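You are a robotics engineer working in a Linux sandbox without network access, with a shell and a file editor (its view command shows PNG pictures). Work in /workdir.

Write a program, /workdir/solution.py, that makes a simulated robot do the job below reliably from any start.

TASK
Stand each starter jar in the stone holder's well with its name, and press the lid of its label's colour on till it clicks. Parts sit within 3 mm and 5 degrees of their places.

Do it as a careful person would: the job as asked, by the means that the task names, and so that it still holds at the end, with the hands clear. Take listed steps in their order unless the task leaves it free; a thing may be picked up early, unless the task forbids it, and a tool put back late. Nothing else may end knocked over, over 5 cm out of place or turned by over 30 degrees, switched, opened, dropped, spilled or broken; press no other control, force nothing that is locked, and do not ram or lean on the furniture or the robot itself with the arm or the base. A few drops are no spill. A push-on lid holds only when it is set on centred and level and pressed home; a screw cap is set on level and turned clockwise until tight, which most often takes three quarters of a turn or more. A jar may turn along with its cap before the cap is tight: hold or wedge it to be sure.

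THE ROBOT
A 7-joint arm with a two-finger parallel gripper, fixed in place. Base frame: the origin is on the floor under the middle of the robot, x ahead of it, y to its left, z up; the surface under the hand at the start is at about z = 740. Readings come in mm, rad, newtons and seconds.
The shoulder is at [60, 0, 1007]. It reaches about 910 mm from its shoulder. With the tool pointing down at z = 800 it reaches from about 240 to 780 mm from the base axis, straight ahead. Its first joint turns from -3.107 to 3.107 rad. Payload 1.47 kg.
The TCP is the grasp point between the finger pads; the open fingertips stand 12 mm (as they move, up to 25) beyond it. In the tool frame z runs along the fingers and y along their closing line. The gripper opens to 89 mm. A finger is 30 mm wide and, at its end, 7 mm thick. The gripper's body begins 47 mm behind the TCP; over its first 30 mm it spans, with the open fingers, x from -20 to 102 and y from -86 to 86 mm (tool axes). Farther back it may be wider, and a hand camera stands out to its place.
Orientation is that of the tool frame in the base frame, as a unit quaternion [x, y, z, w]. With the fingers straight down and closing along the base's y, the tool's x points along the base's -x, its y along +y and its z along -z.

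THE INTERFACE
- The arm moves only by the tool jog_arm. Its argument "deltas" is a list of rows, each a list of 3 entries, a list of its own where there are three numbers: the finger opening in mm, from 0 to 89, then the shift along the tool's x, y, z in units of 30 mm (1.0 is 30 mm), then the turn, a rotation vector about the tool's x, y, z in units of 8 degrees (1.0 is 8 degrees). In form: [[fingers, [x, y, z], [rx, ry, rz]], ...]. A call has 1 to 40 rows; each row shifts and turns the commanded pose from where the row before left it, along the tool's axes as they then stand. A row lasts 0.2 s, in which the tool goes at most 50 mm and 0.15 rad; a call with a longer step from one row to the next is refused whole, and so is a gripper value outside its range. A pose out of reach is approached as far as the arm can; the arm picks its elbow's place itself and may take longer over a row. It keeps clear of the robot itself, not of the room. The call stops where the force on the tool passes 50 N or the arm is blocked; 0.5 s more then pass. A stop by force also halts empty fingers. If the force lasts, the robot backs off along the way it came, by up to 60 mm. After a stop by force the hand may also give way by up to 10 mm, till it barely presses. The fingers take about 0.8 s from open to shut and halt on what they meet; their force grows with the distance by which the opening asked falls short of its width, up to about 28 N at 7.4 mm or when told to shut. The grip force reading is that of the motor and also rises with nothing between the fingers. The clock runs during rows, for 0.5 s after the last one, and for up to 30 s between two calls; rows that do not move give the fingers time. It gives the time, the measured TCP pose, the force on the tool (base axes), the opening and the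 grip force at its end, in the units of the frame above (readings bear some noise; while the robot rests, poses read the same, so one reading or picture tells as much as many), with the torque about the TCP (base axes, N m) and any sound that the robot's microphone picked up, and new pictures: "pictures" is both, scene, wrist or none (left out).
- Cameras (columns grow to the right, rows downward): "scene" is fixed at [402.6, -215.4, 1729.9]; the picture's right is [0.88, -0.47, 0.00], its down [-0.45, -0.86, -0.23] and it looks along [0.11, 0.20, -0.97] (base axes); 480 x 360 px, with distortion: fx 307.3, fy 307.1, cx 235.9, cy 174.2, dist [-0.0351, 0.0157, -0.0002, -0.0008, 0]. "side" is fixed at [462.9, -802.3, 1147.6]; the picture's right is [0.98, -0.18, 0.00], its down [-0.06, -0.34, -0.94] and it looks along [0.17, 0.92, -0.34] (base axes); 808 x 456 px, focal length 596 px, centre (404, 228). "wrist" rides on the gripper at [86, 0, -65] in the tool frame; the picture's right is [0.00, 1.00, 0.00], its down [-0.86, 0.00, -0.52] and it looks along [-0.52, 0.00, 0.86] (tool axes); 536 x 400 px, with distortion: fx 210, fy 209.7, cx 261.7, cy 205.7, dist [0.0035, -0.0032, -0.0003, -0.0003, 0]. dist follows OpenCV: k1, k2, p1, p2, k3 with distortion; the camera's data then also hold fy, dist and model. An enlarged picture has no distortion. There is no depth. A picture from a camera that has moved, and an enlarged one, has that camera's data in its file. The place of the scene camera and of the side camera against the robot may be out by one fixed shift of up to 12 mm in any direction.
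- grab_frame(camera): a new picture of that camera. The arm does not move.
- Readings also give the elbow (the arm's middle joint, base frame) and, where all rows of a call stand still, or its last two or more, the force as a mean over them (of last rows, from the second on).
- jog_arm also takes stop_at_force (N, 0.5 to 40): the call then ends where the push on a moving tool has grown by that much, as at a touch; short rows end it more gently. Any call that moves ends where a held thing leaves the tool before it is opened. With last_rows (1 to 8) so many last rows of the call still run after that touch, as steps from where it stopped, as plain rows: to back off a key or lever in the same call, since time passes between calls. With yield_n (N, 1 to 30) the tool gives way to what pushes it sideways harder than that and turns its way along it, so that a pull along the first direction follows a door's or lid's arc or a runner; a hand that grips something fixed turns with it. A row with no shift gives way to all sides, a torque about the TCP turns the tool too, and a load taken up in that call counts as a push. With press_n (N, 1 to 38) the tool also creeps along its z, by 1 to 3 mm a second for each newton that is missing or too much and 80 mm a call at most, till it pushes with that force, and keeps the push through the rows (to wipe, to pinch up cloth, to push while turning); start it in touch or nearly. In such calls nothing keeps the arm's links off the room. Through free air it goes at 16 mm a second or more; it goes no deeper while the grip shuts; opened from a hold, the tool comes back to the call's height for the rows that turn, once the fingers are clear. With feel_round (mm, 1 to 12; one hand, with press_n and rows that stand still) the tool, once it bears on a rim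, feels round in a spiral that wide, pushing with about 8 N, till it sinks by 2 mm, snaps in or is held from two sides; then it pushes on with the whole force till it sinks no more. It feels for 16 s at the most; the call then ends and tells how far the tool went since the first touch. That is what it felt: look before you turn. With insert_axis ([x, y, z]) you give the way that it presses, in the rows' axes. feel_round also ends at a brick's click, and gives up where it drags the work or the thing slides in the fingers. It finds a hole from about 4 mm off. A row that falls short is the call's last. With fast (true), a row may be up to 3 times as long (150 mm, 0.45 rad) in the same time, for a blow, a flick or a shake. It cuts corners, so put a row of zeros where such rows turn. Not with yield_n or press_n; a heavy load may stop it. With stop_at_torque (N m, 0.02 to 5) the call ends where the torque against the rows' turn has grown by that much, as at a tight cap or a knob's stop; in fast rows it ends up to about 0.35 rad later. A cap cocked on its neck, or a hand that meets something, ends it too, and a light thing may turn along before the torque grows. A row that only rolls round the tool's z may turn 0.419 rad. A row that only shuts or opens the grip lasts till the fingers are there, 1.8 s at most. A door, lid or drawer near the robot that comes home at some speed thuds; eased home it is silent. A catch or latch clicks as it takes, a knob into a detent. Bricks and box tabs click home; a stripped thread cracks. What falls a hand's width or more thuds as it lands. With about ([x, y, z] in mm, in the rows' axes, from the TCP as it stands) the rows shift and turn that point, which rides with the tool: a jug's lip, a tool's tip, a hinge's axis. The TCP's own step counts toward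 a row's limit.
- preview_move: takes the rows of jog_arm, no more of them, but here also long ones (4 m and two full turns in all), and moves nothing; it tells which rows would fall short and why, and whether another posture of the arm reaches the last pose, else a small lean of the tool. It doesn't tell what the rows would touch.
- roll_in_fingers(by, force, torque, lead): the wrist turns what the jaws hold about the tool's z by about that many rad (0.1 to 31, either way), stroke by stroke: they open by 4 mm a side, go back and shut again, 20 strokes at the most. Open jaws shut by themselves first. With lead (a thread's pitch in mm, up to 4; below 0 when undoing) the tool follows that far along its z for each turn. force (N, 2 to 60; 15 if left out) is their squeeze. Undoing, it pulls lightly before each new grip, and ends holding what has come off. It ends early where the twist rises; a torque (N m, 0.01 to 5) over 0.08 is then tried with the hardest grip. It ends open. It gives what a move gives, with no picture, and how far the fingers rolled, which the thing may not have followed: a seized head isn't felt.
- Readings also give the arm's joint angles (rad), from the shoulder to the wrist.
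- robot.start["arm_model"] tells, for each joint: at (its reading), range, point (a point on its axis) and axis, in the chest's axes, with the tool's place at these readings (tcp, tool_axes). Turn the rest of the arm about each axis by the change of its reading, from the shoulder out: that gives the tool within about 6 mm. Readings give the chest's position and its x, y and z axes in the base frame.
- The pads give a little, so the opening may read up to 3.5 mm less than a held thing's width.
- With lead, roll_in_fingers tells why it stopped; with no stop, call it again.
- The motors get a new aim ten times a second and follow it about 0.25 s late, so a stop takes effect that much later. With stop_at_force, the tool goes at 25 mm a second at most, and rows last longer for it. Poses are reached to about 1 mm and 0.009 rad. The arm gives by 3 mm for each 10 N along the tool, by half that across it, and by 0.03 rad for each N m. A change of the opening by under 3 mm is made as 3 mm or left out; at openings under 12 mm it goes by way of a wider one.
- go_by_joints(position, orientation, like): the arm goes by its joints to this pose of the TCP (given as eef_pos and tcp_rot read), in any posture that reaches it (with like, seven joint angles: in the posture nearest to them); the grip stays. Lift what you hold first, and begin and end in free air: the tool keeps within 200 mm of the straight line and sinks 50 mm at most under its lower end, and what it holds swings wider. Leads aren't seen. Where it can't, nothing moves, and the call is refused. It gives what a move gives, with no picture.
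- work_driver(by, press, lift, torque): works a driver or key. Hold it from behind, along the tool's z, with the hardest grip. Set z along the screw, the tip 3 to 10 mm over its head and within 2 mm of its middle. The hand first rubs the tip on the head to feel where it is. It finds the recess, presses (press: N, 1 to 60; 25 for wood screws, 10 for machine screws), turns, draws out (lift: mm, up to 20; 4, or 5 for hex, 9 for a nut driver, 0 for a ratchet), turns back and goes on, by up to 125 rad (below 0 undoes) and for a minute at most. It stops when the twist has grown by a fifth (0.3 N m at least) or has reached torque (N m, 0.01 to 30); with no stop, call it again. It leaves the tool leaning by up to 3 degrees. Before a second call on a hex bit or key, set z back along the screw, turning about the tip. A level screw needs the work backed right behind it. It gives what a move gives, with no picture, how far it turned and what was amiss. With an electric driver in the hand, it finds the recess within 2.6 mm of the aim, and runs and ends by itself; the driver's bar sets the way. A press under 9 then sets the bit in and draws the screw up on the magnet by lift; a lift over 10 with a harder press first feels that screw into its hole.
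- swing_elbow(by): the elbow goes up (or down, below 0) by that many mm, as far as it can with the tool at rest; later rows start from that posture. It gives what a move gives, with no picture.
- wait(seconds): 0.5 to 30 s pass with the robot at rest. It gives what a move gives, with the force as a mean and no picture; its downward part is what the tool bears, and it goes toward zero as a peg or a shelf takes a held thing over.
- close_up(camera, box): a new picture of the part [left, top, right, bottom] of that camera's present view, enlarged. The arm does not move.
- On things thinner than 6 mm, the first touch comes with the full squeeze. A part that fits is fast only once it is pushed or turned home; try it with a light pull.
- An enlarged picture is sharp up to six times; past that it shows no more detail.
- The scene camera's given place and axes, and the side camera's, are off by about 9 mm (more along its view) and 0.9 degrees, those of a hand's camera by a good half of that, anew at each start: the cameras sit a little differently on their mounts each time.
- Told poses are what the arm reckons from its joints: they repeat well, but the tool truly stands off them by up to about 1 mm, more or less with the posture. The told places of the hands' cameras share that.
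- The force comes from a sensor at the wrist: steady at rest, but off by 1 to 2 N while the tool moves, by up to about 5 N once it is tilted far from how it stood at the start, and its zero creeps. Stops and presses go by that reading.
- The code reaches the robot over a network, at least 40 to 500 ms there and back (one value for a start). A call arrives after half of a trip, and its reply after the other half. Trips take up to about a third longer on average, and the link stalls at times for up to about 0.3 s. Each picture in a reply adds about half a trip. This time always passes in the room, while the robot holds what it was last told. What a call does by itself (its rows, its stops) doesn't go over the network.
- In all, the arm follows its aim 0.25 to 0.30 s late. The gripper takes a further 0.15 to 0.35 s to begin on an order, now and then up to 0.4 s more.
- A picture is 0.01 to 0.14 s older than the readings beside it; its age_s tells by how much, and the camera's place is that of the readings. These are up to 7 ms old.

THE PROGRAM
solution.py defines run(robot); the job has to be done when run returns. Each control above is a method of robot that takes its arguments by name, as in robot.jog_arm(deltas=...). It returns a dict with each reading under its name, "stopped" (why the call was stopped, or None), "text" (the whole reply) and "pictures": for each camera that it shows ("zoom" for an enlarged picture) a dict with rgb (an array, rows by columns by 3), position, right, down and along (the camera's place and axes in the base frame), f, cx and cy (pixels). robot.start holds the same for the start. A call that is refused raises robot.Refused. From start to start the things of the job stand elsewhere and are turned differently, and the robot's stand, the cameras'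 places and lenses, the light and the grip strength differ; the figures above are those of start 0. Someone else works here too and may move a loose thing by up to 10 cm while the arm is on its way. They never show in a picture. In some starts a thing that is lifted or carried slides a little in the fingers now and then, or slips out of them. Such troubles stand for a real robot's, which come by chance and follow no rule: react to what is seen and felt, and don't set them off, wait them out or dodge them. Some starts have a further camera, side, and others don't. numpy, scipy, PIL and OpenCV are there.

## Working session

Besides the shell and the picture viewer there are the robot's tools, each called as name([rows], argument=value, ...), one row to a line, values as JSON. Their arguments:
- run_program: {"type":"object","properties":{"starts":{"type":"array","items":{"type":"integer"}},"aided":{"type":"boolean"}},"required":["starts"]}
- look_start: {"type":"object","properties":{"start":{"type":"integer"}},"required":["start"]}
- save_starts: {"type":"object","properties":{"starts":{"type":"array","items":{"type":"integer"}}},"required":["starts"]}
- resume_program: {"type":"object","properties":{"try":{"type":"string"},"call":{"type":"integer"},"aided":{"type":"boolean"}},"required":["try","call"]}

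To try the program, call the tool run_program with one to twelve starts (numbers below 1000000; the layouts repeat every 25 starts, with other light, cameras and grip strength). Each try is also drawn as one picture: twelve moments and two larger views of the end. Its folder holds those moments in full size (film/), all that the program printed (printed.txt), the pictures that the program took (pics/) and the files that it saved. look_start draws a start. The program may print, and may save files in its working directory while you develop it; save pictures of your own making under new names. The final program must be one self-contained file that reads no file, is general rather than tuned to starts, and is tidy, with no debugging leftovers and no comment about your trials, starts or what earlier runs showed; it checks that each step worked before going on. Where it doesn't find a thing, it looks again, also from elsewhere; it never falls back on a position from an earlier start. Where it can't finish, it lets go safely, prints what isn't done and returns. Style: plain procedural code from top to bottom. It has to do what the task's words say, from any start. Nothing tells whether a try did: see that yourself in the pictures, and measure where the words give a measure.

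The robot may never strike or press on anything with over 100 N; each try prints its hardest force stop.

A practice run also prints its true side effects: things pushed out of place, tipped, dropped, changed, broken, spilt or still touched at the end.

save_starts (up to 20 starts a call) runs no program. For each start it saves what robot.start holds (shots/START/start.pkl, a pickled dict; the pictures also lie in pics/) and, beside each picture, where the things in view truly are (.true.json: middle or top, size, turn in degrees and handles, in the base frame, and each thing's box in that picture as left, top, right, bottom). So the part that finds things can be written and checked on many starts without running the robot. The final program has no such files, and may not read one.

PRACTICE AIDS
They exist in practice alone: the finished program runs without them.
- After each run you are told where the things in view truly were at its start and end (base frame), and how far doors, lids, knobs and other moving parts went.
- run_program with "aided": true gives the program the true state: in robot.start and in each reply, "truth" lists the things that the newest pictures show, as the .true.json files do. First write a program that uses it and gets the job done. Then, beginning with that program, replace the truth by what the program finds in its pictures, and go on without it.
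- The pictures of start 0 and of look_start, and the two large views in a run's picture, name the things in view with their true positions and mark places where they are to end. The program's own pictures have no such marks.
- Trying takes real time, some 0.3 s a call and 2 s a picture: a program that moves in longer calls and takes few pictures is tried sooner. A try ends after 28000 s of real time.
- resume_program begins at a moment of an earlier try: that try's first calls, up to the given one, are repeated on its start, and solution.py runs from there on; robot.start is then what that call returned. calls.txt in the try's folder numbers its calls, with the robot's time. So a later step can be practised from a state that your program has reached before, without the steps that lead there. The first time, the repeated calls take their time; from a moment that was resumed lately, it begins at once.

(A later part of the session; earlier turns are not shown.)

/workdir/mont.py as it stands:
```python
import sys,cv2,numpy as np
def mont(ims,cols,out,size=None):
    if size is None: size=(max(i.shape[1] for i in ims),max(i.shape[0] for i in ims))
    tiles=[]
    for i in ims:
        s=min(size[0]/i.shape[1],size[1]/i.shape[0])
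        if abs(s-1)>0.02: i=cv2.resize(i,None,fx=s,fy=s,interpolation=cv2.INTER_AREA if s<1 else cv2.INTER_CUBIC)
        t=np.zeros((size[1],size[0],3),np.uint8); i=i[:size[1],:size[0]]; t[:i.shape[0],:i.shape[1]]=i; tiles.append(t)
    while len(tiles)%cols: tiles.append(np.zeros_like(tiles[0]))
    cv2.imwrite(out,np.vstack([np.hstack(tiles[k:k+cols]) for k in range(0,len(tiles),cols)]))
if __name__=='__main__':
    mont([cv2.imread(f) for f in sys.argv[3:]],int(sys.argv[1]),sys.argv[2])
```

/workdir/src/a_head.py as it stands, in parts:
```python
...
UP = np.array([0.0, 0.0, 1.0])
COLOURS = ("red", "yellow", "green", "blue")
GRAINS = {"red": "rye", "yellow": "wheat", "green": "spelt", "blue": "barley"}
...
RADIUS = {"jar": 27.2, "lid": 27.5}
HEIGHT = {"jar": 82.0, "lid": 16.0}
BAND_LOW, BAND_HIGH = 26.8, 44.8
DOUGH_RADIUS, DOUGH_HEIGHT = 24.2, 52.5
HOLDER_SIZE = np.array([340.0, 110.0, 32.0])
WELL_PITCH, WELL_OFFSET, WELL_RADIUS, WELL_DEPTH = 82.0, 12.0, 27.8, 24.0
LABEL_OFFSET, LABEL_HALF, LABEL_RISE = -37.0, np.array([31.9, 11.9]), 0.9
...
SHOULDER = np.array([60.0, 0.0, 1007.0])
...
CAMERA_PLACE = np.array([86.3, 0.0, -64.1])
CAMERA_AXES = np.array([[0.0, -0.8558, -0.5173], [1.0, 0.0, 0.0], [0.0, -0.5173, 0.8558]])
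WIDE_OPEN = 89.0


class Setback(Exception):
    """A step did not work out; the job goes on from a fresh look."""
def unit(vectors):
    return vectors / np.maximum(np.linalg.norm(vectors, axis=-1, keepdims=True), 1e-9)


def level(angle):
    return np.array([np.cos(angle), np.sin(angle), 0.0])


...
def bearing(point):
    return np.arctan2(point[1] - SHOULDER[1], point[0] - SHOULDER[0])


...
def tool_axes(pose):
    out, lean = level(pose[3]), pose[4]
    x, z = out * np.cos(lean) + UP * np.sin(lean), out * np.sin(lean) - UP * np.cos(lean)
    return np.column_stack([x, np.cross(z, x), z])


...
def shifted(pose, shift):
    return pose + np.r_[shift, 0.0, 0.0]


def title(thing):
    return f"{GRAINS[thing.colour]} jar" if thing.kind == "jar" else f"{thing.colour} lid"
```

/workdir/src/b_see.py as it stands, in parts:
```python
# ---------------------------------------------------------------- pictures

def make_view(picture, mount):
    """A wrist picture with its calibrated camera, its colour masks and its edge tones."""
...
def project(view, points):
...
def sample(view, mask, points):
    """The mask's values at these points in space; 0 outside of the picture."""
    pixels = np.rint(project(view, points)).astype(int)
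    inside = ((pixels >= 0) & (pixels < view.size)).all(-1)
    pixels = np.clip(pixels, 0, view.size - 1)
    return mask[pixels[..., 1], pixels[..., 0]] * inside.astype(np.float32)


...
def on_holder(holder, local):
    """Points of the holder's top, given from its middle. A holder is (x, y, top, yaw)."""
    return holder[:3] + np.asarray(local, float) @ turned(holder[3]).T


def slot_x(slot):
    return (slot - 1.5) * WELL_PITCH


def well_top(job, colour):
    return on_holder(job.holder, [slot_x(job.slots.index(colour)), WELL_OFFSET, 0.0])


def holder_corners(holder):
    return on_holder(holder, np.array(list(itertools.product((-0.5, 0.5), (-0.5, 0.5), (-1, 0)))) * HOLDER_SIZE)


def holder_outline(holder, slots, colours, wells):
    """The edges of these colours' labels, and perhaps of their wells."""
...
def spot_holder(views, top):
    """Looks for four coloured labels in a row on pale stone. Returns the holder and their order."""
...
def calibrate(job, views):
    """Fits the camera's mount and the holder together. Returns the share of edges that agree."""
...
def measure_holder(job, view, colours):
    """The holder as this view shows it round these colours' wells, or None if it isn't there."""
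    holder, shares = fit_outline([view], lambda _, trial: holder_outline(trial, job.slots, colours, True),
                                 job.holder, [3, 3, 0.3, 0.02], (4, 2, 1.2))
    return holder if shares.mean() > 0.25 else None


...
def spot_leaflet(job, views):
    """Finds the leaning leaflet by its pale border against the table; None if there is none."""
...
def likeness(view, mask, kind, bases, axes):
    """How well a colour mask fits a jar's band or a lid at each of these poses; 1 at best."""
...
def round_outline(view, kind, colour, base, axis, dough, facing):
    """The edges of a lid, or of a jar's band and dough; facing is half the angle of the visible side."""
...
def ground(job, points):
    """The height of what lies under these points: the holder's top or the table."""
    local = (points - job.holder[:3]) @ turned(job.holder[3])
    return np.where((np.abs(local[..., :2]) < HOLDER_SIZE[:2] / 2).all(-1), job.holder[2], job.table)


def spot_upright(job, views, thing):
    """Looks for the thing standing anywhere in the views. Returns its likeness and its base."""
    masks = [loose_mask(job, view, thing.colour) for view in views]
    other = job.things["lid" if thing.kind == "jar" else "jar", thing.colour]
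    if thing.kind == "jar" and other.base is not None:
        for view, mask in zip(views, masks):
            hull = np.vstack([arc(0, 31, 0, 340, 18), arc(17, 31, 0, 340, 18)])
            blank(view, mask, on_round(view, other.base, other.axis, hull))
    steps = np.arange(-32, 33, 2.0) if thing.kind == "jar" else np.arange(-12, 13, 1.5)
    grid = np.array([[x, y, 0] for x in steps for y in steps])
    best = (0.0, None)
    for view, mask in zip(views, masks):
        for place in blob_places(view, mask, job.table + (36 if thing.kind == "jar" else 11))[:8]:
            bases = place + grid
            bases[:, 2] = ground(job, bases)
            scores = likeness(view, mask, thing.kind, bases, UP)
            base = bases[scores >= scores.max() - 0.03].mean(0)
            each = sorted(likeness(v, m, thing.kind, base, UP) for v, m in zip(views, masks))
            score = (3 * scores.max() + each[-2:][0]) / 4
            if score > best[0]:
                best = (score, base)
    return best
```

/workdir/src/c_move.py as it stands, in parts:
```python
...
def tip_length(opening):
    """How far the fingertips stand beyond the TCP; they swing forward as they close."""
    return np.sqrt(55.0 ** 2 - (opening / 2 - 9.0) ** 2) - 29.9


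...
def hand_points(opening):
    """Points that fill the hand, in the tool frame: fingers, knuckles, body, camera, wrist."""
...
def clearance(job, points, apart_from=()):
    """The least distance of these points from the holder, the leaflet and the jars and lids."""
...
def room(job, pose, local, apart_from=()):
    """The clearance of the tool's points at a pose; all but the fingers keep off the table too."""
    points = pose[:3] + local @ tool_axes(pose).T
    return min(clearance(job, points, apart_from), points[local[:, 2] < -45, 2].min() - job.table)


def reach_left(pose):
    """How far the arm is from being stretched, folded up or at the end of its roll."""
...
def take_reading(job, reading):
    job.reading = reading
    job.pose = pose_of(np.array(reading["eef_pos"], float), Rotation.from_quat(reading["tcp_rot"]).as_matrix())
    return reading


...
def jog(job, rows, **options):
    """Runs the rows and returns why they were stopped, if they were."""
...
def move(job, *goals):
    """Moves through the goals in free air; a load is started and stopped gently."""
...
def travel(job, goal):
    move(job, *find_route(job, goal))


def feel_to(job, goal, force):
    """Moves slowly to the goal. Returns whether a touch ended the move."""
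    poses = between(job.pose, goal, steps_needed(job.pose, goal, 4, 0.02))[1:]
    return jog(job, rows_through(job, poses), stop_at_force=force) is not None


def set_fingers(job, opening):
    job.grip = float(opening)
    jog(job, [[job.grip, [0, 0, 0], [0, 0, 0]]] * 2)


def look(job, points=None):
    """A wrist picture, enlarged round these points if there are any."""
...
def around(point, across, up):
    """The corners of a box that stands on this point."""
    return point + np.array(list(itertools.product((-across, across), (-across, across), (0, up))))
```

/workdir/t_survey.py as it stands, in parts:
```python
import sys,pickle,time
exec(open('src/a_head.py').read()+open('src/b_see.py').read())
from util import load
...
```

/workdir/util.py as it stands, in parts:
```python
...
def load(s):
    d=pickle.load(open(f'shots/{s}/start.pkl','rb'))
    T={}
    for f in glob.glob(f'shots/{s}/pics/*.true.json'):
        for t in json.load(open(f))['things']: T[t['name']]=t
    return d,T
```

View /workdir/pics/a.png

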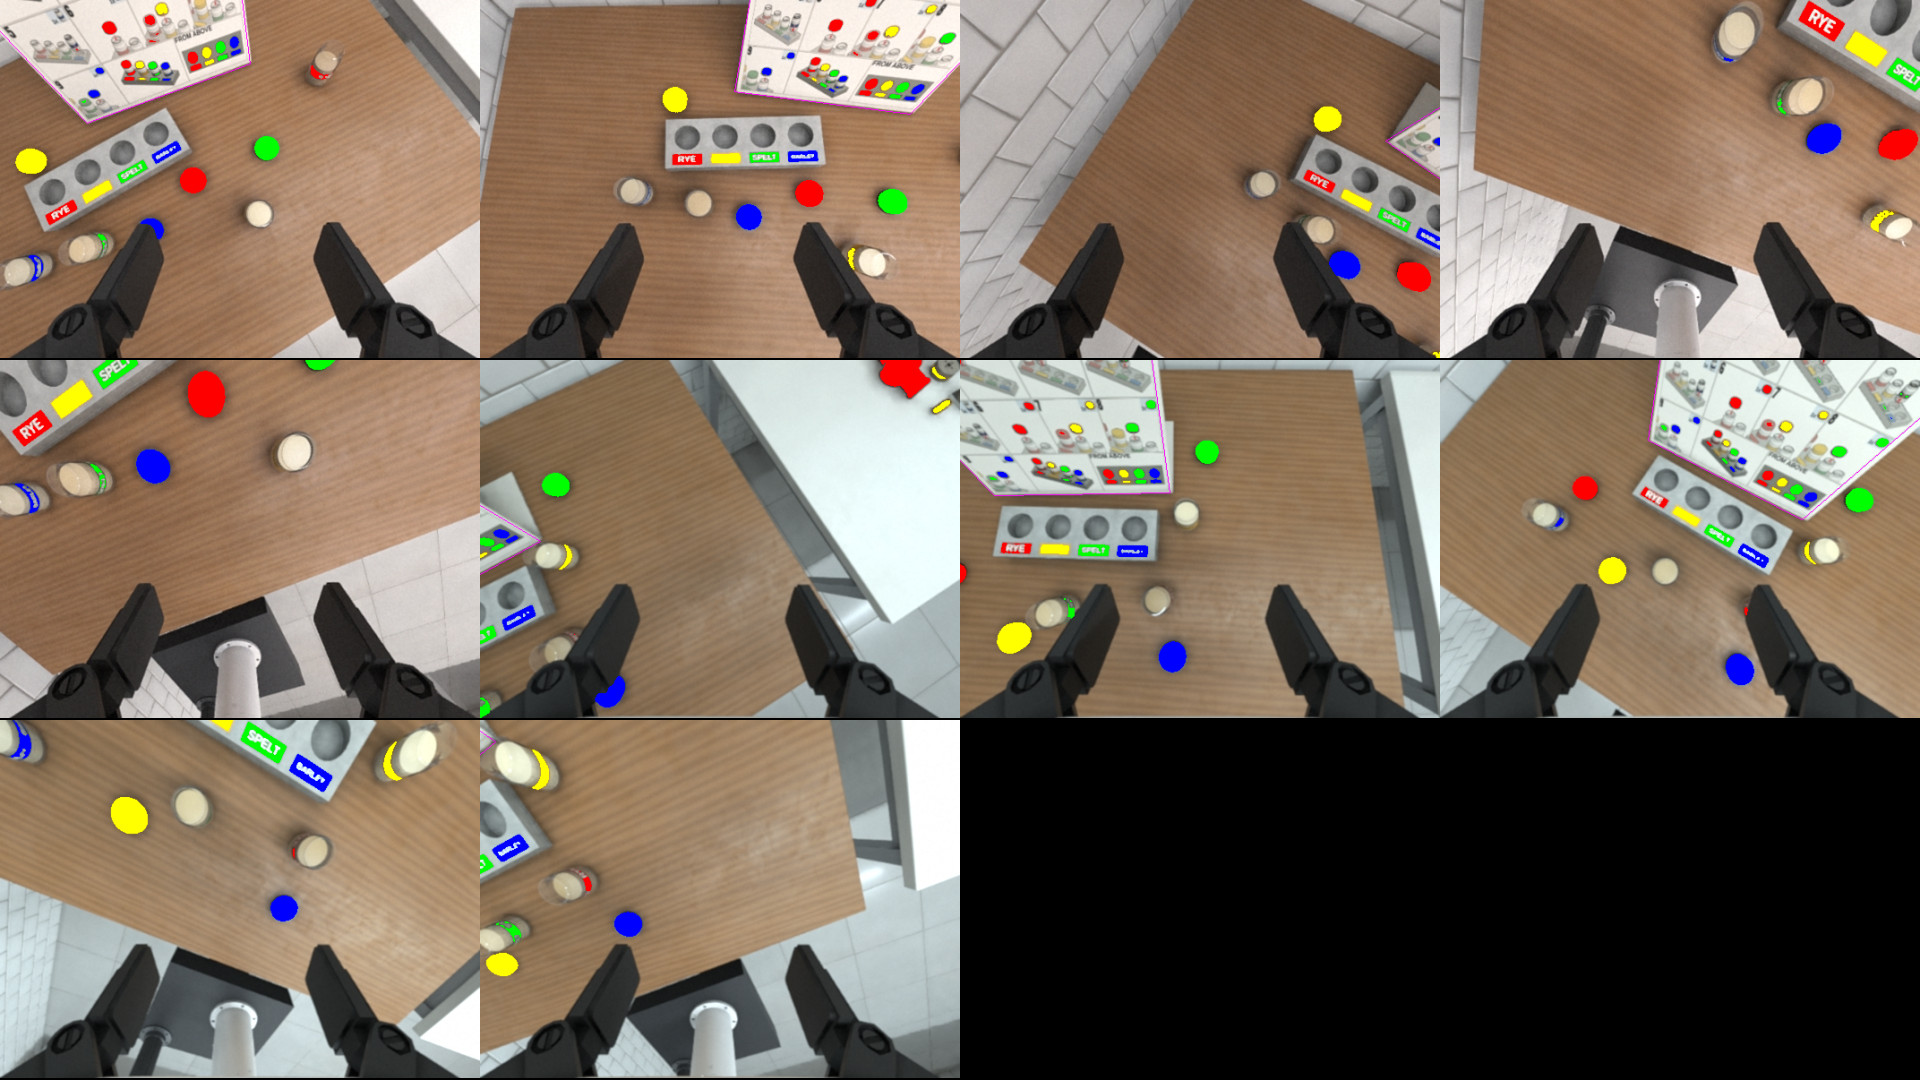

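```bash
cd /workdir/src; cat > d_task.py <<'E'
# ---------------------------------------------------------------- finding things

def survey_pose(job, azimuth, radius, height, lean):
    place = SHOULDER + radius * level(np.radians(azimuth))
    return np.array([place[0], place[1], job.table + height, np.radians(azimuth), np.radians(lean)])


def survey_views(job, attempt):
    """Pictures of the whole table; later attempts look from other places and more closely."""
    swing = (0, 9, -9)[attempt % 3]
    stations = ((-30, 480, 320, 40), (0, 480, 320, 40), (30, 480, 320, 40), (25, 400, 290, 10), (-25, 400, 290, 10))
    width, height = job.lens["rgb"].shape[1::-1]
    views = []
    for azimuth, *rest in stations:
        goal = survey_pose(job, np.clip(azimuth + swing, -39, 32), *rest)
        move(job, np.r_[job.pose[:2], max(job.pose[2], job.table + 200), job.pose[3:]], goal)
        views.append(look(job))
        for left, top in itertools.product((0, 0.45), (0, 0.3)) if attempt else ():
            box = [int(left * width), int(top * height), int((left + 0.55) * width), int((top + 0.55) * height)]
            views.append(make_view(job.robot.close_up(camera="wrist", box=box)["pictures"]["zoom"], job.mount))
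    return views


def survey(job):
    """Finds the holder, the leaflet and every part that is not yet in its place."""
    for attempt in range(3):
        views = survey_views(job, job.surveys + attempt if job.surveys else attempt)
        holder, slots = spot_holder(views, job.table + HOLDER_SIZE[2])
        if holder is not None:
            job.holder, job.slots = holder, slots
            if not job.calibrated:
                calibrate(job, views)
        if job.holder is None:
            continue
        job.table_views = views
        if job.leaflet is None:
            job.leaflet = spot_leaflet(job, views)
        loose = [thing for thing in job.things.values() if not thing.placed]
        for thing in loose:
            score, base = spot_upright(job, views, thing)
            if score > GOOD_LIKENESS[thing.kind]:
                thing.base, thing.axis = base, UP
            elif attempt == 0:
                thing.base = None
        if job.leaflet is not None and all(thing.base is not None for thing in loose):
            break
    job.surveys += 1
    if job.holder is None:
        raise Setback("the holder is not to be seen")


def calibrate_camera(job):
    """Looks at the holder from three sides to learn how the camera sits on the hand."""
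    views, local = list(job.table_views), hand_points(WIDE_OPEN)
    for turn, lean, distance in ((-1.5, 0.0, 290), (0.0, 0.45, 240), (1.5, 0.0, 290)):
        pose = np.r_[0, 0, 0, bearing(job.holder) + turn, lean]
        pose[:3] = job.holder[:3] - tool_axes(pose) @ (CAMERA_PLACE + distance * CAMERA_AXES[:, 2])
        while reach_left(pose) < 15 or room(job, pose, local) < 30:
            toward = SHOULDER + 480 * level(bearing(job.holder)) - pose[:3]
            if np.linalg.norm(toward) < 15:
                break
            pose = shifted(pose, 15 * unit(toward))
        travel(job, pose)
        views.append(look(job, holder_corners(job.holder)))
    if calibrate(job, views) < 0.2:
        raise Setback("the pictures of the holder do not agree")
    job.calibrated = True
    for thing in job.things.values():
        if thing.base is not None:
            thing.base[2] = ground(job, thing.base)


def measure_standing(job, view, thing):
    return measure(view, thing, np.eye(3), [3, 3, 0.4, 1e-4, 1e-4, 1e-4])


def locate(job, thing):
    """Finds the thing from the present pose, where it was or near there. Returns whether it did."""
    for points in (around(thing.base, 50, HEIGHT[thing.kind]), around(thing.base, 140, HEIGHT[thing.kind])):
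        view = look(job, points)
        score, base = spot_upright(job, [view], thing)
        if score > GOOD_LIKENESS[thing.kind]:
            thing.base, thing.axis = base, UP
            if measure_standing(job, view, thing):
                thing.dough_doubt = 0.3
                return True
    return False


def measure_held(job, view):
    """Measures how the held part lies in the fingers, in which it may have slid or tipped."""
    thing = job.held
    thing.base, thing.axis = view.tcp + view.tool @ thing.base_in_hand, view.tool @ thing.axis_in_hand
    spread = [3, 2, 3, 0.004, 0.06, 1e-4]
    if not measure(view, thing, view.tool, spread) or thing.fit.mean() < 0.7:
        steps = np.array(list(itertools.product(np.arange(-18, 19, 2.0), np.arange(-14, 27, 2.0),
                                                np.radians(np.arange(-30, 31, 5.0)))))
        turns = Rotation.from_rotvec(steps[:, 2:] * view.tool[:, 1])
        bases = view.tcp + turns.apply(thing.base - view.tcp) + steps[:, :2] @ view.tool[:, ::2].T
        axes = turns.apply(thing.axis)
        scores = likeness(view, view.masks[thing.colour], thing.kind, bases, axes)
        best = np.argmax(scores - 0.004 * np.linalg.norm(steps * [1, 1, 50], axis=1))
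        thing.base, thing.axis = bases[best], axes[best]
        if not measure(view, thing, view.tool, spread):
            return False
    thing.base_in_hand, thing.axis_in_hand = (thing.base - view.tcp) @ view.tool, thing.axis @ view.tool
    return True


# ---------------------------------------------------------------- choosing poses

def grasp_pose(thing, base, heading, lean):
    """The hand's pose that holds the thing, standing at base, between the finger pads."""
    pose = np.r_[base + JAR_GRASP_HEIGHT * UP, heading, lean]
    if thing.kind == "lid":
        tip = tip_length(2 * RADIUS["lid"])
        nip = np.array([-13 * min(1.0, lean / np.radians(40)), 0.0, tip])
        pose[:2] -= (tool_axes(pose) @ nip)[:2]
        pose[2] = base[2] + 2.5 + tip * np.cos(lean) + 15 * np.sin(lean)
    return pose


def best_grasp(job, thing, base, lean, opening, rise, apart_from=()):
    """The roomiest pose of this lean for holding the thing at base, and its worth in mm."""
    local = hand_points(opening)
    best = (-np.inf, None)
    for turn in np.radians(np.arange(-120, 121, 10)):
        pose = grasp_pose(thing, base, bearing(base) + turn, lean)
        reach = min(reach_left(pose), reach_left(shifted(pose, rise * UP)))
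        if reach > 4:
            gap = room(job, pose, local, (thing, *apart_from))
            worth = min(gap, 6 + (gap - 6) / 2, 14) + min(reach, 14) / 4 - 3.5 - abs(turn)
            best = max(best, (worth, pose), key=lambda option: option[0])
    return best


def seat_of(job, thing):
    """Where the thing's underside is to end."""
    floor = well_top(job, thing.colour) - WELL_DEPTH * UP
    return floor if thing.kind == "jar" else floor + LID_SEAT * UP


def best_seating(job, thing, lean):
    return best_grasp(job, thing, seat_of(job, thing), lean, RELEASE_OPENING, 50, [job.things["jar", thing.colour]])


def choose_grasp(job, thing):
    """A grasp from which the thing can go straight to its seat, else one to fetch it nearer with."""
    for direct, leans in ((True, (0, 5, 10, 15, 20)), (False, (0, 10, 20, 25, 30, 35, 40, 45, 50, 55))):
        options = []
        for lean in np.radians(leans):
            seating = best_seating(job, thing, lean)[0] if direct else np.inf
            for opening in (78.0, 66.0):
                worth, pose = best_grasp(job, thing, thing.base, lean, opening, 110)
                if min(worth, seating) > 1:
                    options.append((worth + min(seating, 14) - 14 * lean + opening / 4, pose, opening, direct))
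        if options:
            return max(options, key=lambda option: option[0])[1:]
    raise Setback(f"there is no room to take the {title(thing)}")


def free_spot(job, thing, lean):
    """The pose for setting the held thing on a bare part of the table, within easy reach."""
    ring = np.array([60 * level(angle) for angle in np.radians(np.arange(0, 360, 30))])
    spots = [np.r_[(SHOULDER + radius * level(azimuth))[:2], job.table]
             for radius in range(380, 661, 35) for azimuth in np.radians(np.arange(-50, 36, 3))]
    for spot in sorted(spots, key=lambda place: np.linalg.norm(place - thing.base)):
        bare = sum(sample(view, view.masks["wood"], spot + ring) for view in job.table_views)
        if bare.min() > 0 and clearance(job, spot[None] + 8 * UP) > 75:
            worth, pose = best_grasp(job, thing, spot, lean, 78.0, 110)
            if worth > 9 and best_grasp(job, thing, spot, 0.0, 78.0, 110)[0] > 9:
                return spot, pose[3]
    raise Setback("there is no free spot on the table")


def pose_for_held(job, base, heading):
    """The hand's pose that has the held thing upright with its underside at base."""
    axis = job.held.axis_in_hand
    pose = np.r_[base, heading, np.arctan2(axis[0], -axis[2])]
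    return shifted(pose, -tool_axes(pose) @ job.held.base_in_hand)


# ---------------------------------------------------------------- taking and setting down

def look_pose(job, thing, grasp):
    """A pose over the grasp from which the camera sees the thing's side as well as its top."""
    back = 110 if thing.kind == "jar" and grasp[4] > np.radians(22) else 0
    pose = shifted(grasp, (75 if thing.kind == "jar" else 60) * UP - back * level(grasp[3]))
    local = hand_points(WIDE_OPEN)
    while room(job, pose, local) < 16 and pose[2] < grasp[2] + 160:
        pose = shifted(pose, 10 * UP)
    return pose


def pick_up(job, thing):
    """Takes the thing and lifts it a little. Returns whether it can go straight to its seat."""
    for _ in range(4):
        grasp, opening, direct = choose_grasp(job, thing)
        expected = thing.base.copy()
        job.grip = opening
        travel(job, look_pose(job, thing, grasp))
        if not locate(job, thing):
            thing.base = None
            raise Setback(f"the {title(thing)} is not where it was")
        if np.linalg.norm(thing.base - expected) > 8:
            continue
        grasp = grasp_pose(thing, thing.base, *grasp[3:])
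        above = shifted(grasp, (50 if thing.kind == "jar" else 24) * UP)
        move(job, np.r_[grasp[:2], job.pose[2], grasp[3:]], above)
        expected = thing.base.copy()
        ready = not feel_to(job, grasp, 5)
        view = look(job, around(thing.base, 36, HEIGHT[thing.kind]))
        if ready and measure_standing(job, view, thing) and np.linalg.norm(thing.base - expected) < 4:
            break
        move(job, shifted(job.pose, 60 * UP))
    else:
        raise Setback(f"the hand did not get round the {title(thing)}")

    set_fingers(job, 0)
    if abs(job.reading["opening"] - 2 * RADIUS[thing.kind]) > 4:
        let_go(job, opening)
        raise Setback(f"the fingers did not close on the {title(thing)}")
    job.held = thing
    thing.base_in_hand = (thing.base - view.tcp) @ view.tool * [1, 0, 1]
    thing.axis_in_hand = thing.axis @ view.tool
    move(job, shifted(job.pose, 12 * UP))
    measure_held(job, look(job, around(thing.base + 12 * UP, 40, HEIGHT[thing.kind])))
    return direct


def let_go(job, opening):
    job.held = None
    set_fingers(job, opening)
    move(job, shifted(job.pose, 55 * UP))


def held_base(job):
    return job.pose[:3] + tool_axes(job.pose) @ job.held.base_in_hand


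def set_down(job):
    """Stands the held thing on a free spot of the table."""
    thing = job.held
    spot, heading = free_spot(job, thing, pose_for_held(job, thing.base, 0.0)[4])
    travel(job, pose_for_held(job, spot + 18 * UP, heading))
    if job.pose[4] < np.radians(22) or thing.kind == "lid":
        measure_held(job, look(job, around(held_base(job), 45, HEIGHT[thing.kind])))
        move(job, pose_for_held(job, spot + 12 * UP, heading))
    feel_to(job, shifted(job.pose, -30 * UP), 3)
    thing.base, thing.axis = np.r_[held_base(job)[:2], job.table], UP
    let_go(job, 78)


def line_up(job, gap, find_target):
    """Brings the held thing upright to this gap over the target, by pictures that show both."""
    thing = job.held
    for _ in range(6):
        below = well_top(job, thing.colour)
        view = look(job, np.vstack([around(held_base(job), 38, HEIGHT[thing.kind]), around(below, 62, 0)]))
        if not measure_held(job, view):
            raise Setback(f"the {title(thing)} can't be made out in the fingers")
        target = find_target(view)
        error = target + gap * UP - thing.base
        pitch = np.arcsin(thing.axis @ level(job.pose[3]))
        if np.linalg.norm(error[:2]) < 0.5 and abs(error[2]) < 2 and abs(pitch) < np.radians(1.0):
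            break
        if abs(pitch) < np.radians(0.7):
            move(job, shifted(job.pose, error))
        else:
            move(job, pose_for_held(job, held_base(job) + error, job.pose[3]))
    return error * [1, 1, 0]


def carry_over_seat(job, rim):
    """Carries the held thing to just over the rim, at this height, that it is to enter."""
    thing = job.held
    seat = seat_of(job, thing)
    lean = pose_for_held(job, seat, 0.0)[4]
    worth, pose = best_seating(job, thing, lean)
    if worth < 0 or not -0.2 < lean < 0.42:
        raise Setback(f"the {title(thing)} can't reach its seat as it is held")
    travel(job, pose_for_held(job, np.r_[seat[:2], rim + 18], pose[3]))


def seat_jar(job, jar):
    """Lowers the held jar into its well and lets go."""
    def find_well(view):
        holder = measure_holder(job, view, [jar.colour])
        if holder is None:
            raise Setback("the holder is not where it was")
        return on_holder(holder, [slot_x(job.slots.index(jar.colour)), WELL_OFFSET, 0.0])

    carry_over_seat(job, job.holder[2])
    for _ in range(5):
        error = line_up(job, 4.0, find_well)
        move_in = shifted(job.pose, error)
        feel_to(job, shifted(move_in, -(WELL_DEPTH + 10) * UP), 4)
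        if held_base(job)[2] < seat_of(job, jar)[2] + 4:
            jar.base, jar.axis = np.r_[held_base(job)[:2], seat_of(job, jar)[2]], UP
            let_go(job, RELEASE_OPENING)
            jar.placed = True
            return
        move(job, pose_for_held(job, np.r_[held_base(job)[:2], job.holder[2] + 6], job.pose[3]))
    raise Setback(f"the {title(jar)} does not go into its well")


def seat_lid(job, lid):
    """Sets the held lid on its jar and presses it home."""
    jar = job.things["jar", lid.colour]

    def find_mouth(view):
        if not measure_standing(job, view, jar):
            raise Setback(f"the {title(jar)} is not where it was")
        return jar.base + HEIGHT["jar"] * UP

    carry_over_seat(job, jar.base[2] + HEIGHT["jar"])
    for _ in range(5):
        error = line_up(job, 4.0, find_mouth)
        feel_to(job, shifted(job.pose, error - 24 * UP), 5)
        if held_base(job)[2] < jar.base[2] + HEIGHT["jar"] - 3:
            down = (tool_axes(job.pose).T @ -UP).tolist()
            jog(job, [[job.grip, [0, 0, 0], [0, 0, 0]]] * 8, press_n=25, insert_axis=down)
            lid.base, lid.axis = jar.base + LID_SEAT * UP, UP
            let_go(job, RELEASE_OPENING)
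            lid.placed = True
            return
        move(job, pose_for_held(job, np.r_[held_base(job)[:2], jar.base[2] + HEIGHT["jar"] + 6], job.pose[3]))
    raise Setback(f"the {title(lid)} does not go onto its jar")


# ---------------------------------------------------------------- the job

def fit_part(job, thing):
    if thing.base is None:
        survey(job)
    if thing.base is None:
        raise Setback(f"the {title(thing)} is not to be seen")
    if pick_up(job, thing):
        (seat_jar if thing.kind == "jar" else seat_lid)(job, thing)
    else:
        set_down(job)


def run(robot):
    job = SimpleNamespace(robot=robot, lens=robot.start["pictures"]["wrist"], mount=np.zeros(6), calibrated=False,
                          grip=WIDE_OPEN, held=None, table=740.0, holder=None, slots=None, leaflet=None, surveys=0)
    job.things = {(kind, colour): SimpleNamespace(kind=kind, colour=colour, base=None, axis=UP, placed=False,
                                                  dough=DOUGH_HEIGHT, dough_doubt=4.0)
                  for kind in ("lid", "jar") for colour in COLOURS}
    take_reading(job, robot.start)
    first = survey_pose(job, -30, 480, 320, 40)
    take_reading(job, robot.go_by_joints(position=first[:3].tolist(), like=[first[3], -0.4, 0, 2.4, 0, 0.5, 0],
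                                         orientation=Rotation.from_matrix(tool_axes(first)).as_quat().tolist()))
    survey(job)
    calibrate_camera(job)
    for kind in ("jar", "lid"):
        for colour in job.slots:
            thing = job.things[kind, colour]
            for _ in range(5):
                if not thing.placed:
                    try:
                        fit_part(job, thing)
                    except Setback as trouble:
                        print(f"Trying again: {trouble}.")
                        if job.held is not None:
                            set_down(job)
                        job.grip = WIDE_OPEN
    move(job, np.r_[job.pose[:2], job.table + 200, job.pose[3:]], survey_pose(job, 0, 420, 300, 10))
E
python3 - <<'E'
s=open('a_head.py').read()
s=s.replace('''WIDE_OPEN = 89.0
''','''WIDE_OPEN, RELEASE_OPENING = 89.0, 64.0
JAR_GRASP_HEIGHT = 60.0
GOOD_LIKENESS = {"jar": 0.3, "lid": 0.62}
''').replace('DOUGH_RADIUS, DOUGH_HEIGHT = 24.2, 52.5\n','DOUGH_RADIUS, DOUGH_HEIGHT = 24.2, 52.5\nLID_SEAT = 68.0\n')
open('a_head.py','w').write(s)
s=open('b_see.py').read()
s=s.replace('''            bases = place + grid
''','''            if np.linalg.norm(place - SHOULDER) > 1000:
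                continue
            bases = place + grid
''')
open('b_see.py','w').write(s)
E
cat > z_dev.py <<'E'


# ================= development logging (not part of the final program)
import pickle as _pk, sys as _sys, traceback as _tb
np.set_printoptions(precision=1, suppress=True, linewidth=200)
_LOG = open('dev.txt', 'w'); _J = {}; _REC = []
def _p(*a):
    print(*a, file=_LOG, flush=True)
class _Proxy:
    def __init__(s, r): s._r = r; s.start = r.start; s.n = 0; s.truth = {}; s.Refused = r.Refused; s.pic=0
    def __getattr__(s, name):
        f = getattr(s._r, name)
        def call(**k):
            s.n += 1
            r = f(**k)
            for t in r.get('truth') or []: s.truth[t['name']] = t
            if 'eef_pos' in r:
                extra = [l for l in r['text'].split('\n') if l.split(':')[0] not in ('t','eef_pos','tcp_rot','ft_force','mean force','ft_torque','opening','grasp_force','joint angles','elbow','chest position','chest axes',"joints allow a turn about the tool's z of")]
                opts = {a: b for a, b in k.items() if a in ('stop_at_force', 'press_n', 'feel_round')}
                _p(f"#{s.n} t{r['t']} {name[:3]}{len(k.get('deltas', []))} {opts or ''} p{r['eef_pos']} F{r.get('mean force') or r['ft_force']} w{r['opening']} q{np.round(r['joint angles'], 1)}", ' | '.join(extra)[:170])
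            return r
        return call
def _tname(t): return t.colour + ' lid' if t.kind == 'lid' else GRAINS[t.colour] + ' starter jar'
_measure = measure
def measure(view, thing, frame, spread):
    before = (thing.base.copy(), thing.axis.copy(), thing.dough)
    ok = _measure(view, thing, frame, spread)
    tr = _J['r'].truth.get(_tname(thing))
    e = f"err{thing.base + thing.axis * HEIGHT[thing.kind] / 2 - tr['centre']} ttilt{tr['tilt']}" if tr else ''
    _p(f"   #{_J['r'].n} meas {title(thing)} {ok} {np.round(thing.fit * 100).astype(int)} base{thing.base} hand{(thing.base - view.tcp) @ view.tool} tilt{np.degrees(thing.axis[:2])} d{thing.dough:.1f} {e}")
    _REC.append(dict(n=_J['r'].n, pic=view.picture, mount=_J['job'].mount.copy(), kind=thing.kind, colour=thing.colour, before=before, after=(thing.base.copy(), thing.axis.copy(), thing.dough), ok=ok, frame=frame, spread=spread, doubt=thing.dough_doubt, truth=tr))
    return ok
def _wrap(name, show):
    f = globals()[name]
    def g(*a, **k):
        if isinstance(a[0], SimpleNamespace) and hasattr(a[0], 'robot'): _J['job'] = a[0]
        r = f(*a, **k); _p('   ' + name, show(a, r)); return r
    globals()[name] = g
_deg = np.array([1, 1, 1, 57.3, 57.3])
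_wrap('calibrate', lambda a, r: f"{r:.2f} {a[0].mount * [1, 1, 1, 1e3, 1e3, 1e3]} {a[0].holder * [1, 1, 1, 57.3]}")
_wrap('spot_upright', lambda a, r: f"{title(a[2])} {r[0]:.2f} {r[1]}")
_wrap('spot_leaflet', lambda a, r: None if r is None else r * [1, 1, 57.3])
_wrap('choose_grasp', lambda a, r: f"{title(a[1])} {r[0] * _deg} {r[1:]}")
_wrap('measure_holder', lambda a, r: None if r is None else (r - a[0].holder) * [1, 1, 1, 57.3])
_wrap('line_up', lambda a, r: r)
_print = print
def print(*a, **k):
    if 'file' not in k: _p('>>>>', *a)
    _print(*a, **k)
_run = run
def run(robot):
    _J['r'] = _Proxy(robot)
    try: _run(_J['r'])
    except Exception:
        _p(_tb.format_exc()); raise
    finally:
        for e in _REC: e['pic'] = {k: (cv2.imencode('.png', v)[1] if k == 'rgb' else v) for k, v in e['pic'].items()}
        _pk.dump(_REC, open('rec.pkl', 'wb'))
E
cd ..; cat > build.sh <<'E'
cd /workdir; cat src/a_head.py src/b_see.py src/c_move.py src/d_task.py > solution.py; [ "$1" = final ] || cat src/z_dev.py $2 >> solution.py; python3 -m py_compile solution.py
E
sh build.sh dev; df -h /workdir | tail -1
```

```text
/dev/vda        252G  1.7G   80G   3% /
```

run_program(starts=[0], aided=true)

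```text
start 0: the program ran to its end; ended at 1138 s after 662 calls; force stops 0; side effects: none; picture: runs/007_start0/film.png
truly, at the start (base frame, mm): jar holder middle [701.0, 61.0, 756.0], turned -84.0 degrees; rye starter jar middle [411.0, -241.0, 781.0], turned -78.0 degrees; wheat starter jar middle [622.0, -337.0, 781.0], turned 107.0 degrees; spelt starter jar middle [672.0, 353.0, 781.0], turned -53.0 degrees; barley starter jar middle [566.0, 106.0, 781.0], turned -128.0 degrees; red lid middle [393.0, 164.0, 748.0], turned 79.0 degrees; yellow lid middle [515.0, 329.0, 748.0], turned 114.0 degrees; green lid middle [563.0, -32.0, 748.0], turned 12.0 degrees; blue lid middle [596.0, -192.0, 748.0], turned -12.0 degrees
truly, at the end (base frame, mm): jar holder middle [701.0, 61.0, 756.0], turned -84.0 degrees; rye starter jar middle [532.0, 221.0, 781.0], turned -18.0 degrees; wheat starter jar middle [470.0, 73.0, 781.0], turned 148.0 degrees; spelt starter jar middle [468.0, -78.0, 781.0], turned -93.0 degrees; barley starter jar middle [608.0, -303.0, 781.0], turned -169.0 degrees; red lid middle [433.0, 252.0, 748.0], turned 105.0 degrees; yellow lid middle [496.0, -213.0, 748.0], turned 60.0 degrees; green lid middle [580.0, -45.0, 748.0], turned 8.0 degrees; blue lid middle [692.0, -193.0, 748.0], turned -2.0 degrees
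Trying again: the holder is not where it was.
Trying again: the holder is not where it was.
Trying again: the holder is not where it was.
Trying again: the holder is not where it was.
Trying again: the holder is not where it was.
Trying again: the holder is not where it was.
Trying again: the holder is not where it was.
Trying again: the holder is not where it was.
Trying again: the holder is not where it was.
Trying again: the holder is not where it was.
Trying again: the holder is not where it was.
Trying again: the holder is not where it was.
Trying again: the holder is not where it was.
Trying again: the holder is not where it was.
Trying again: the holder is not where it was.
Trying again: the holder is not where it was.
Trying again: the holder is not where it was.
Trying again: the holder is not where it was.
Trying again: the holder is not where it was.
Trying again: the holder is not where it was.
Trying again: the rye jar is not where it was.
Trying again: the rye jar is not where it was.
Trying again: the rye jar is not where it was.
Trying again: the rye jar is not where it was.
Trying again: the rye jar is not where it was.
Trying again: the wheat jar is not where it was.
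Trying again: the wheat jar is not where it was.
Trying again: the wheat jar is not where it was.
Trying again: the wheat jar is not where it was.
Trying again: the wheat jar is not where it was.
Trying again: the spelt jar is not where it was.
Trying again: the spelt jar is not where it was.
Trying again: the spelt jar is not where it was.
Trying again: the spelt jar is not where it was.
Trying again: the spelt jar is not where it was.
Trying again: the barley jar is not where it was.
Trying again: the barley jar is not where it was.
Trying again: the barley jar is not where it was.
Trying again: the barley jar is not where it was.
Trying again: the barley jar is not where it was.
```

```bash
cd /workdir; head -75 runs/007_start0/dev.txt | cut -c1-190; ls runs/007_start0/pics | grep png | head -20 | tr '\n' ' '
```

```text
#1 t3.5 go_0  p[475.5, -240.4, 1060.1] F[-1.0, 0.5, -1.5] w88.9 q[-0.4 -0.4 -0.1  2.5 -0.1  0.4  0.1] 
#2 t4.5 jog1  p[476.1, -239.5, 1060.5] F[-1.3, 0.3, -1.9] w88.9 q[-0.4 -0.4 -0.1  2.5 -0.1  0.4  0.1] 
#4 t7.3 jog8  p[539.7, 0.2, 1060.2] F[-1.2, -0.1, -1.4] w88.9 q[-0.1 -0.4  0.1  2.5  0.   0.4 -0. ] 
#6 t10.2 jog8  p[474.0, 239.8, 1060.9] F[-1.0, -0.3, -0.3] w88.9 q[ 0.3 -0.4  0.2  2.5  0.2  0.4 -0.2] 
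#8 t12.8 jog7  p[422.5, 168.7, 1029.9] F[0.0, -0.1, -0.4] w88.9 q[ 0.2 -0.4  0.2  2.3  0.1  1.1 -0.1] 
#10 t16.4 jog11  p[422.5, -169.9, 1029.7] F[-0.2, 0.3, -0.4] w88.9 q[-0.2 -0.4 -0.2  2.3 -0.1  1.1  0.1] 
   calibrate 0.76 [-1.8 -2.8 -9.6  0.3 -1.4 -1.5] [700.1  62.3 770.4 -83.5]
   spot_leaflet [814.  -59.    6.4]
   spot_upright red lid 1.00 [391.9 164.3 738.4]
   spot_upright yellow lid 1.00 [513.  331.5 738.4]
   spot_upright green lid 1.00 [563.5 -32.9 738.4]
   spot_upright blue lid 1.00 [ 597.3 -190.4  738.4]
   spot_upright rye jar 0.52 [ 412.5 -239.2  738.4]
   spot_upright wheat jar 0.58 [ 619.5 -336.5  738.4]
   spot_upright spelt jar 0.32 [667.3 354.9 738.4]
   spot_upright barley jar 0.39 [566.4 111.  738.4]
#12 t21.8 jog15  p[711.1, -0.2, 955.5] F[-0.1, 0.2, 0.9] w88.9 q[ 0.   0.7 -0.   1.1  0.   1.3  1.4] 
#14 t26.8 jog19  p[671.8, 59.9, 914.4] F[-0.5, 0.1, -0.6] w88.9 q[-0.1  0.3  0.3  2.  -0.2  0.4  0.1] 
#16 t31.8 jog19  p[699.5, 125.0, 954.6] F[-0.1, 0.1, 0.0] w88.9 q[-0.1  0.7  0.5  1.1 -0.3  1.4 -1.2] 
   calibrate 0.75 [-0.7 -2.3 -9.7  0.4 -1.9 -0.1] [699.5  61.1 770.9 -83.6]
   choose_grasp rye jar [ 412.5 -239.2  798.9  -34.2    0. ] (78.0, True)
#18 t38.8 jog25  p[411.0, -237.7, 873.4] F[-0.1, 0.2, 0.1] w78.0 q[-0.7 -0.   0.1  2.4  0.   0.8 -0. ] 
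   spot_upright rye jar 0.67 [ 410.4 -238.4  738.9]
   #19 meas rye jar True [100  94  94] base[ 410.3 -240.   738.9] hand[  0.8   2.9 134.7] tilt[0. 0.] d50.6 err[-0.7  1.  -1.1] ttilt0
#20 t40.4 jog2  p[410.7, -240.3, 848.6] F[-0.2, -0.3, 0.1] w78.0 q[-0.7  0.   0.1  2.4  0.   0.7 -0. ] 
#21 t43.8 jog13 {'stop_at_force': 5} p[410.6, -239.8, 799.2] F[0.1, 0.0, 0.3] w78.0 q[-0.7  0.1  0.1  2.4 -0.   0.6  0. ] 
   #22 meas rye jar True [ 64 100  97] base[ 410.4 -239.7  738.9] hand[ 0.3  0.  60.9] tilt[0. 0.] d50.7 err[-0.6  1.3 -1.1] ttilt0
#23 t46.5 jog2  p[410.6, -240.0, 799.6] F[-0.66, 0.36, 1.81] w53.6 q[-0.7  0.1  0.1  2.4 -0.   0.6  0. ] 
#24 t47.5 jog1  p[410.2, -239.6, 810.7] F[0.0, 0.3, -1.9] w53.6 q[-0.7  0.1  0.1  2.4 -0.   0.6  0. ] 
   #25 meas rye jar True [ 52 100  89] base[ 410.7 -239.1  751.7] hand[ 0.4 -0.2 59.5] tilt[ 0.6 -1. ] d50.8 err[0.1 0.2 0.7] ttilt1
#26 t55.5 jog33  p[694.8, 184.3, 847.9] F[-0.1, 0.1, -1.9] w53.6 q[ 0.   0.8  0.4  1.3 -0.3  1.1  0.2] 
   #27 meas rye jar True [ 55 100  83] base[695.8 185.1 786.8] hand[ 0.1 -0.1 61.2] tilt[-1.1 -0.5] d50.7 err[-1.  -0.2 -1.2] ttilt1
   measure_holder None
>>>> Trying again: the holder is not where it was.
#28 t60.2 jog17  p[530.8, 219.8, 818.5] F[0.0, 0.4, -1.6] w53.6 q[-0.1  0.4  0.5  2.  -0.3  0.8  0.2] 
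   #29 meas rye jar True [ 73 100  89] base[530.2 220.2 757.4] hand[-0.  -0.1 61.3] tilt[ 0.3 -0.2] d50.7 err[-0.6  0.1 -1.6] ttilt0
#30 t61.6 jog1  p[531.1, 218.9, 812.4] F[-0.1, 0.1, -1.8] w53.6 q[-0.1  0.4  0.5  2.  -0.3  0.8  0.2] 
#31 t63.5 jog8 {'stop_at_force': 3} p[531.3, 219.5, 799.9] F[0.0, 0.2, -1.5] w53.6 q[-0.   0.5  0.5  2.  -0.3  0.7  0.2] stopped in row 6: the force on the tool changed by as much as was ask
#32 t65.3 jog2  p[531.5, 219.5, 800.1] F[-0.07, 0.12, 0.02] w78.0 q[-0.   0.5  0.5  2.  -0.3  0.7  0.2] 
#33 t66.8 jog4  p[531.0, 218.4, 854.7] F[-0.1, 0.3, 0.0] w78.0 q[-0.1  0.3  0.5  2.  -0.2  0.9  0.2] 
   choose_grasp rye jar [531.2 219.6 798.9  25.    0. ] (78.0, True)
#34 t68.5 jog3  p[531.4, 220.7, 874.5] F[0.3, 0.0, 0.1] w78.0 q[-0.1  0.3  0.6  2.  -0.2  0.9  0.1] 
   spot_upright rye jar 0.76 [530.7 219.8 738.9]
   #35 meas rye jar True [100  94  97] base[531.3 220.1 738.9] hand[  0.    1.1 135.8] tilt[-0.  0.] d50.7 err[-0.7  0.1 -1.1] ttilt0
#36 t70.1 jog2  p[531.6, 220.3, 848.6] F[0.1, 0.4, 0.2] w78.0 q[-0.1  0.4  0.5  2.  -0.2  0.8  0.2] 
#37 t73.5 jog13 {'stop_at_force': 5} p[530.9, 219.9, 798.3] F[0.1, 0.3, 0.2] w77.5 q[-0.   0.5  0.5  2.  -0.3  0.7  0.2] 
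   #38 meas rye jar True [ 93 100  97] base[531.4 220.3 738.8] hand[ 0.7  0.4 59.9] tilt[-0.  0.] d50.7 err[-0.6  0.3 -1.2] ttilt0
#39 t76.2 jog2  p[531.4, 219.6, 799.0] F[-0.02, 0.11, 0.46] w53.6 q[-0.   0.5  0.5  2.  -0.3  0.7  0.2] 
#40 t77.2 jog1  p[531.2, 219.8, 810.3] F[-0.4, -0.1, -1.7] w53.6 q[-0.   0.4  0.5  2.  -0.3  0.8  0.2] 
   #41 meas rye jar True [ 64 100  92] base[531.1 220.7 750.4] hand[ 0.4  0.1 60.5] tilt[0.1 0. ] d50.8 err[-0.8 -0.3 -1.5] ttilt0
#42 t81.9 jog17  p[697.6, 185.2, 849.9] F[-0.2, 0.2, -1.6] w53.6 q[ 0.   0.8  0.4  1.2 -0.3  1.2  0.1] 
   #43 meas rye jar True [ 55 100  83] base[697.6 185.7 789.2] hand[ 0.4  0.1 60.5] tilt[0.1 0.2] d50.7 err[-1.3 -0.1 -1.8] ttilt0
   measure_holder None
>>>> Trying again: the holder is not where it was.
#44 t86.2 jog15  p[530.9, 220.2, 816.9] F[0.1, 0.4, -1.4] w53.6 q[-0.   0.4  0.5  2.  -0.3  0.8  0.2] 
   #45 meas rye jar True [ 66 100  89] base[530.5 220.5 756. ] hand[ 0.4  0.1 60.5] tilt[ 0.1 -0. ] d50.8 err[-1.4  0.5 -1. ] ttilt0
#46 t87.6 jog1  p[530.4, 219.0, 811.3] F[-0.2, 0.1, -1.5] w53.6 q[-0.   0.4  0.5  2.  -0.3  0.8  0.2] 
#47 t89.5 jog8 {'stop_at_force': 3} p[531.0, 218.6, 799.2] F[-0.1, 0.1, -1.6] w53.6 q[-0.   0.4  0.5  2.  -0.3  0.7  0.2] stopped in row 5: the force on the tool changed by as much as was as
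#48 t91.1 jog2  p[531.1, 218.7, 799.3] F[-0.06, 0.12, -0.14] w78.0 q[-0.   0.4  0.5  2.  -0.3  0.7  0.2] 
#49 t92.6 jog4  p[530.6, 219.0, 853.6] F[-0.1, 0.2, 0.1] w78.0 q[-0.1  0.3  0.5  2.  -0.2  0.9  0.2] 
   choose_grasp rye jar [531.5 218.7 798.9  24.9   0. ] (78.0, True)
#50 t94.3 jog3  p[531.3, 219.2, 874.3] F[0.0, 0.1, 0.3] w78.0 q[-0.1  0.3  0.5  2.  -0.2  0.9  0.1] 
   spot_upright rye jar 0.70 [530.6 219.3 738.9]
   #51 meas rye jar True [100  94  97] base[531.2 219.7 738.9] hand[  0.1   0.4 135.4] tilt[-0.  0.] d50.7 err[-0.8  0.7 -1.1] ttilt0
#52 t95.8 jog1  p[532.2, 219.9, 849.3] F[0.1, 0.2, 0.4] w78.0 q[-0.   0.4  0.5  2.  -0.2  0.8  0.2] 
#53 t99.2 jog13 {'stop_at_force': 5} p[530.0, 218.8, 798.1] F[-0.1, 0.3, 0.3] w78.0 q[-0.   0.4  0.5  2.  -0.3  0.7  0.2] 
   #54 meas rye jar True [ 91 100  94] base[531.3 219.7 738.7] hand[ 1.5  0.6 59.6] tilt[-0.  0.] d50.7 err[-0.7  0.7 -1.3] ttilt0
#55 t101.9 jog2  p[530.3, 218.7, 798.6] F[-0.04, 0.03, 0.55] w53.6 q[-0.   0.4  0.5  2.  -0.3  0.7  0.2] 
#56 t102.9 jog1  p[529.7, 219.3, 809.9] F[0.1, 0.3, -1.6] w53.6 q[-0.   0.4  0.5  2.  -0.3  0.8  0.2] 
   #57 meas rye jar True [ 57 100  92] base[530.8 220.3 749.7] hand[ 1.2  0.1 60.2] tilt[0.1 0. ] d50.7 err[-1.1  0.3 -1.3] ttilt0
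#58 t107.6 jog17  p[696.8, 183.4, 848.6] F[-0.1, 0.1, -1.5] w53.6 q[ 0.1  0.8  0.4  1.2 -0.3  1.1  0.1] 
   #59 meas rye jar True [ 55 100  83] base[697.6 184.1 788.7] hand[ 1.2  0.1 60.2] tilt[0.  0.3] d50.7 err[-0.4  0.3 -1.3] ttilt0
   measure_holder None
>>>> Trying again: the holder is not where it was.
#60 t111.8 jog15  p[530.1, 220.7, 817.9] F[0.3, 0.1, -1.4] w53.6 q[-0.   0.4  0.5  2.  -0.3  0.8  0.2] 
000_scene.png 000_side.png 000_wrist.png 003_wrist.png 006_wrist.png 008_wrist.png 011_wrist.png 013_wrist.png 016_zoom.png 019_zoom.png 021_zoom.png 025_zoom.png 029_zoom.png 032_zoom.png 035_zoom.png 037_zoom.png 045_zoom.png 049_zoom.png 052_zoom.png 055_zoom.png 
```

```bash
cd /workdir; cat > ov.py <<'E'
import sys,pickle
exec(open('src/a_head.py').read()+open('src/b_see.py').read())
from mont import mont
def loadrec(run):
    R=pickle.load(open(run+'/rec.pkl','rb'))
    for e in R: e['pic']['rgb']=cv2.imdecode(e['pic']['rgb'],1)
    return R
def draw(e,im=None,holder=None):
    v=make_view(e['pic'],e['mount']); im=e['pic']['rgb'][...,::-1].copy() if im is None else im
    b,a,d=e['after']; aside=np.linalg.norm(np.cross(v.origin-b,a)); facing=max(10,np.degrees(np.arccos(min(1,27.2/aside))))
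    cs=round_outline(v,e['kind'],e['colour'],b,a,d,facing)
    if holder is not None: cs+=holder_outline(holder,list(COLOURS),COLOURS,True)
    for c in cs:
        for u in project(v,c[0]): cv2.circle(im,tuple(np.clip(np.rint(u),-999,999).astype(int)),1,(255,0,255),-1)
    cv2.putText(im,f"#{e['n']} {e['kind']} {e['ok']}",(5,20),0,.6,(0,255,255),2)
    return im
if __name__=='__main__':
    R=loadrec(sys.argv[1]); ns=eval(sys.argv[2]); H=np.array(eval(sys.argv[3]))/[1,1,1,57.296] if len(sys.argv)>3 else None
    ims=[]
    for n in ns:
        im=None
        for e in R:
            if e['n']==n: im=draw(e,im,H)
        if im is not None: ims.append(im)
    mont(ims,min(3,len(ims)),'pics/a.png')
E
grep -n "meas" runs/007_start0/dev.txt | grep lid | head -8 | cut -c1-170; python3 ov.py runs/007_start0 "[22,25,27]" "[699.5,61.1,770.9,-83.6]"
```

```text
430:   #343 meas red lid True [100 100] base[392.1 164.2 739.1] hand[-0.6  0.7 84.9] tilt[0. 0.] d52.5 err[-0.9  0.2 -0.9] ttilt0
433:   #346 meas red lid True [100 100] base[391.9 164.3 739.2] hand[-0.  -0.5 24.3] tilt[0. 0.] d52.5 err[-1.1  0.3 -0.8] ttilt0
436:   #349 meas red lid True [ 96 100] base[392.6 163.7 750.8] hand[-0.5 -0.1 24.8] tilt[ 0.8 -0.8] d52.5 err[-1.3  0.6 -1.2] ttilt1
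438:   #351 meas red lid True [98 94] base[696.7 185.5 838.3] hand[-0.8 -0.1 24.9] tilt[0.1 0. ] d52.5 err[-1.3 -0.4 -1.7] ttilt1
442:   #353 meas red lid True [ 98 100] base[431.6 253.  759. ] hand[-0.6 -0.1 24.8] tilt[ 0.3 -0.7] d52.5 err[-1.4 -0.1 -1. ] ttilt1
450:   #359 meas red lid True [100 100] base[433.2 251.9 739.2] hand[ 0.1  0.5 84. ] tilt[0. 0.] d52.5 err[-0.8 -0.1 -0.8] ttilt0
453:   #362 meas red lid True [100 100] base[433.3 251.9 739.3] hand[ 0.5  0.5 25.2] tilt[0. 0.] d52.5 err[-0.7 -0.1 -0.7] ttilt0
456:   #365 meas red lid True [100 100] base[432.8 252.3 750.7] hand[ 0.2 -0.  25.5] tilt[0.8 0.4] d52.5 err[-1.1  0.3 -1.3] ttilt0
```

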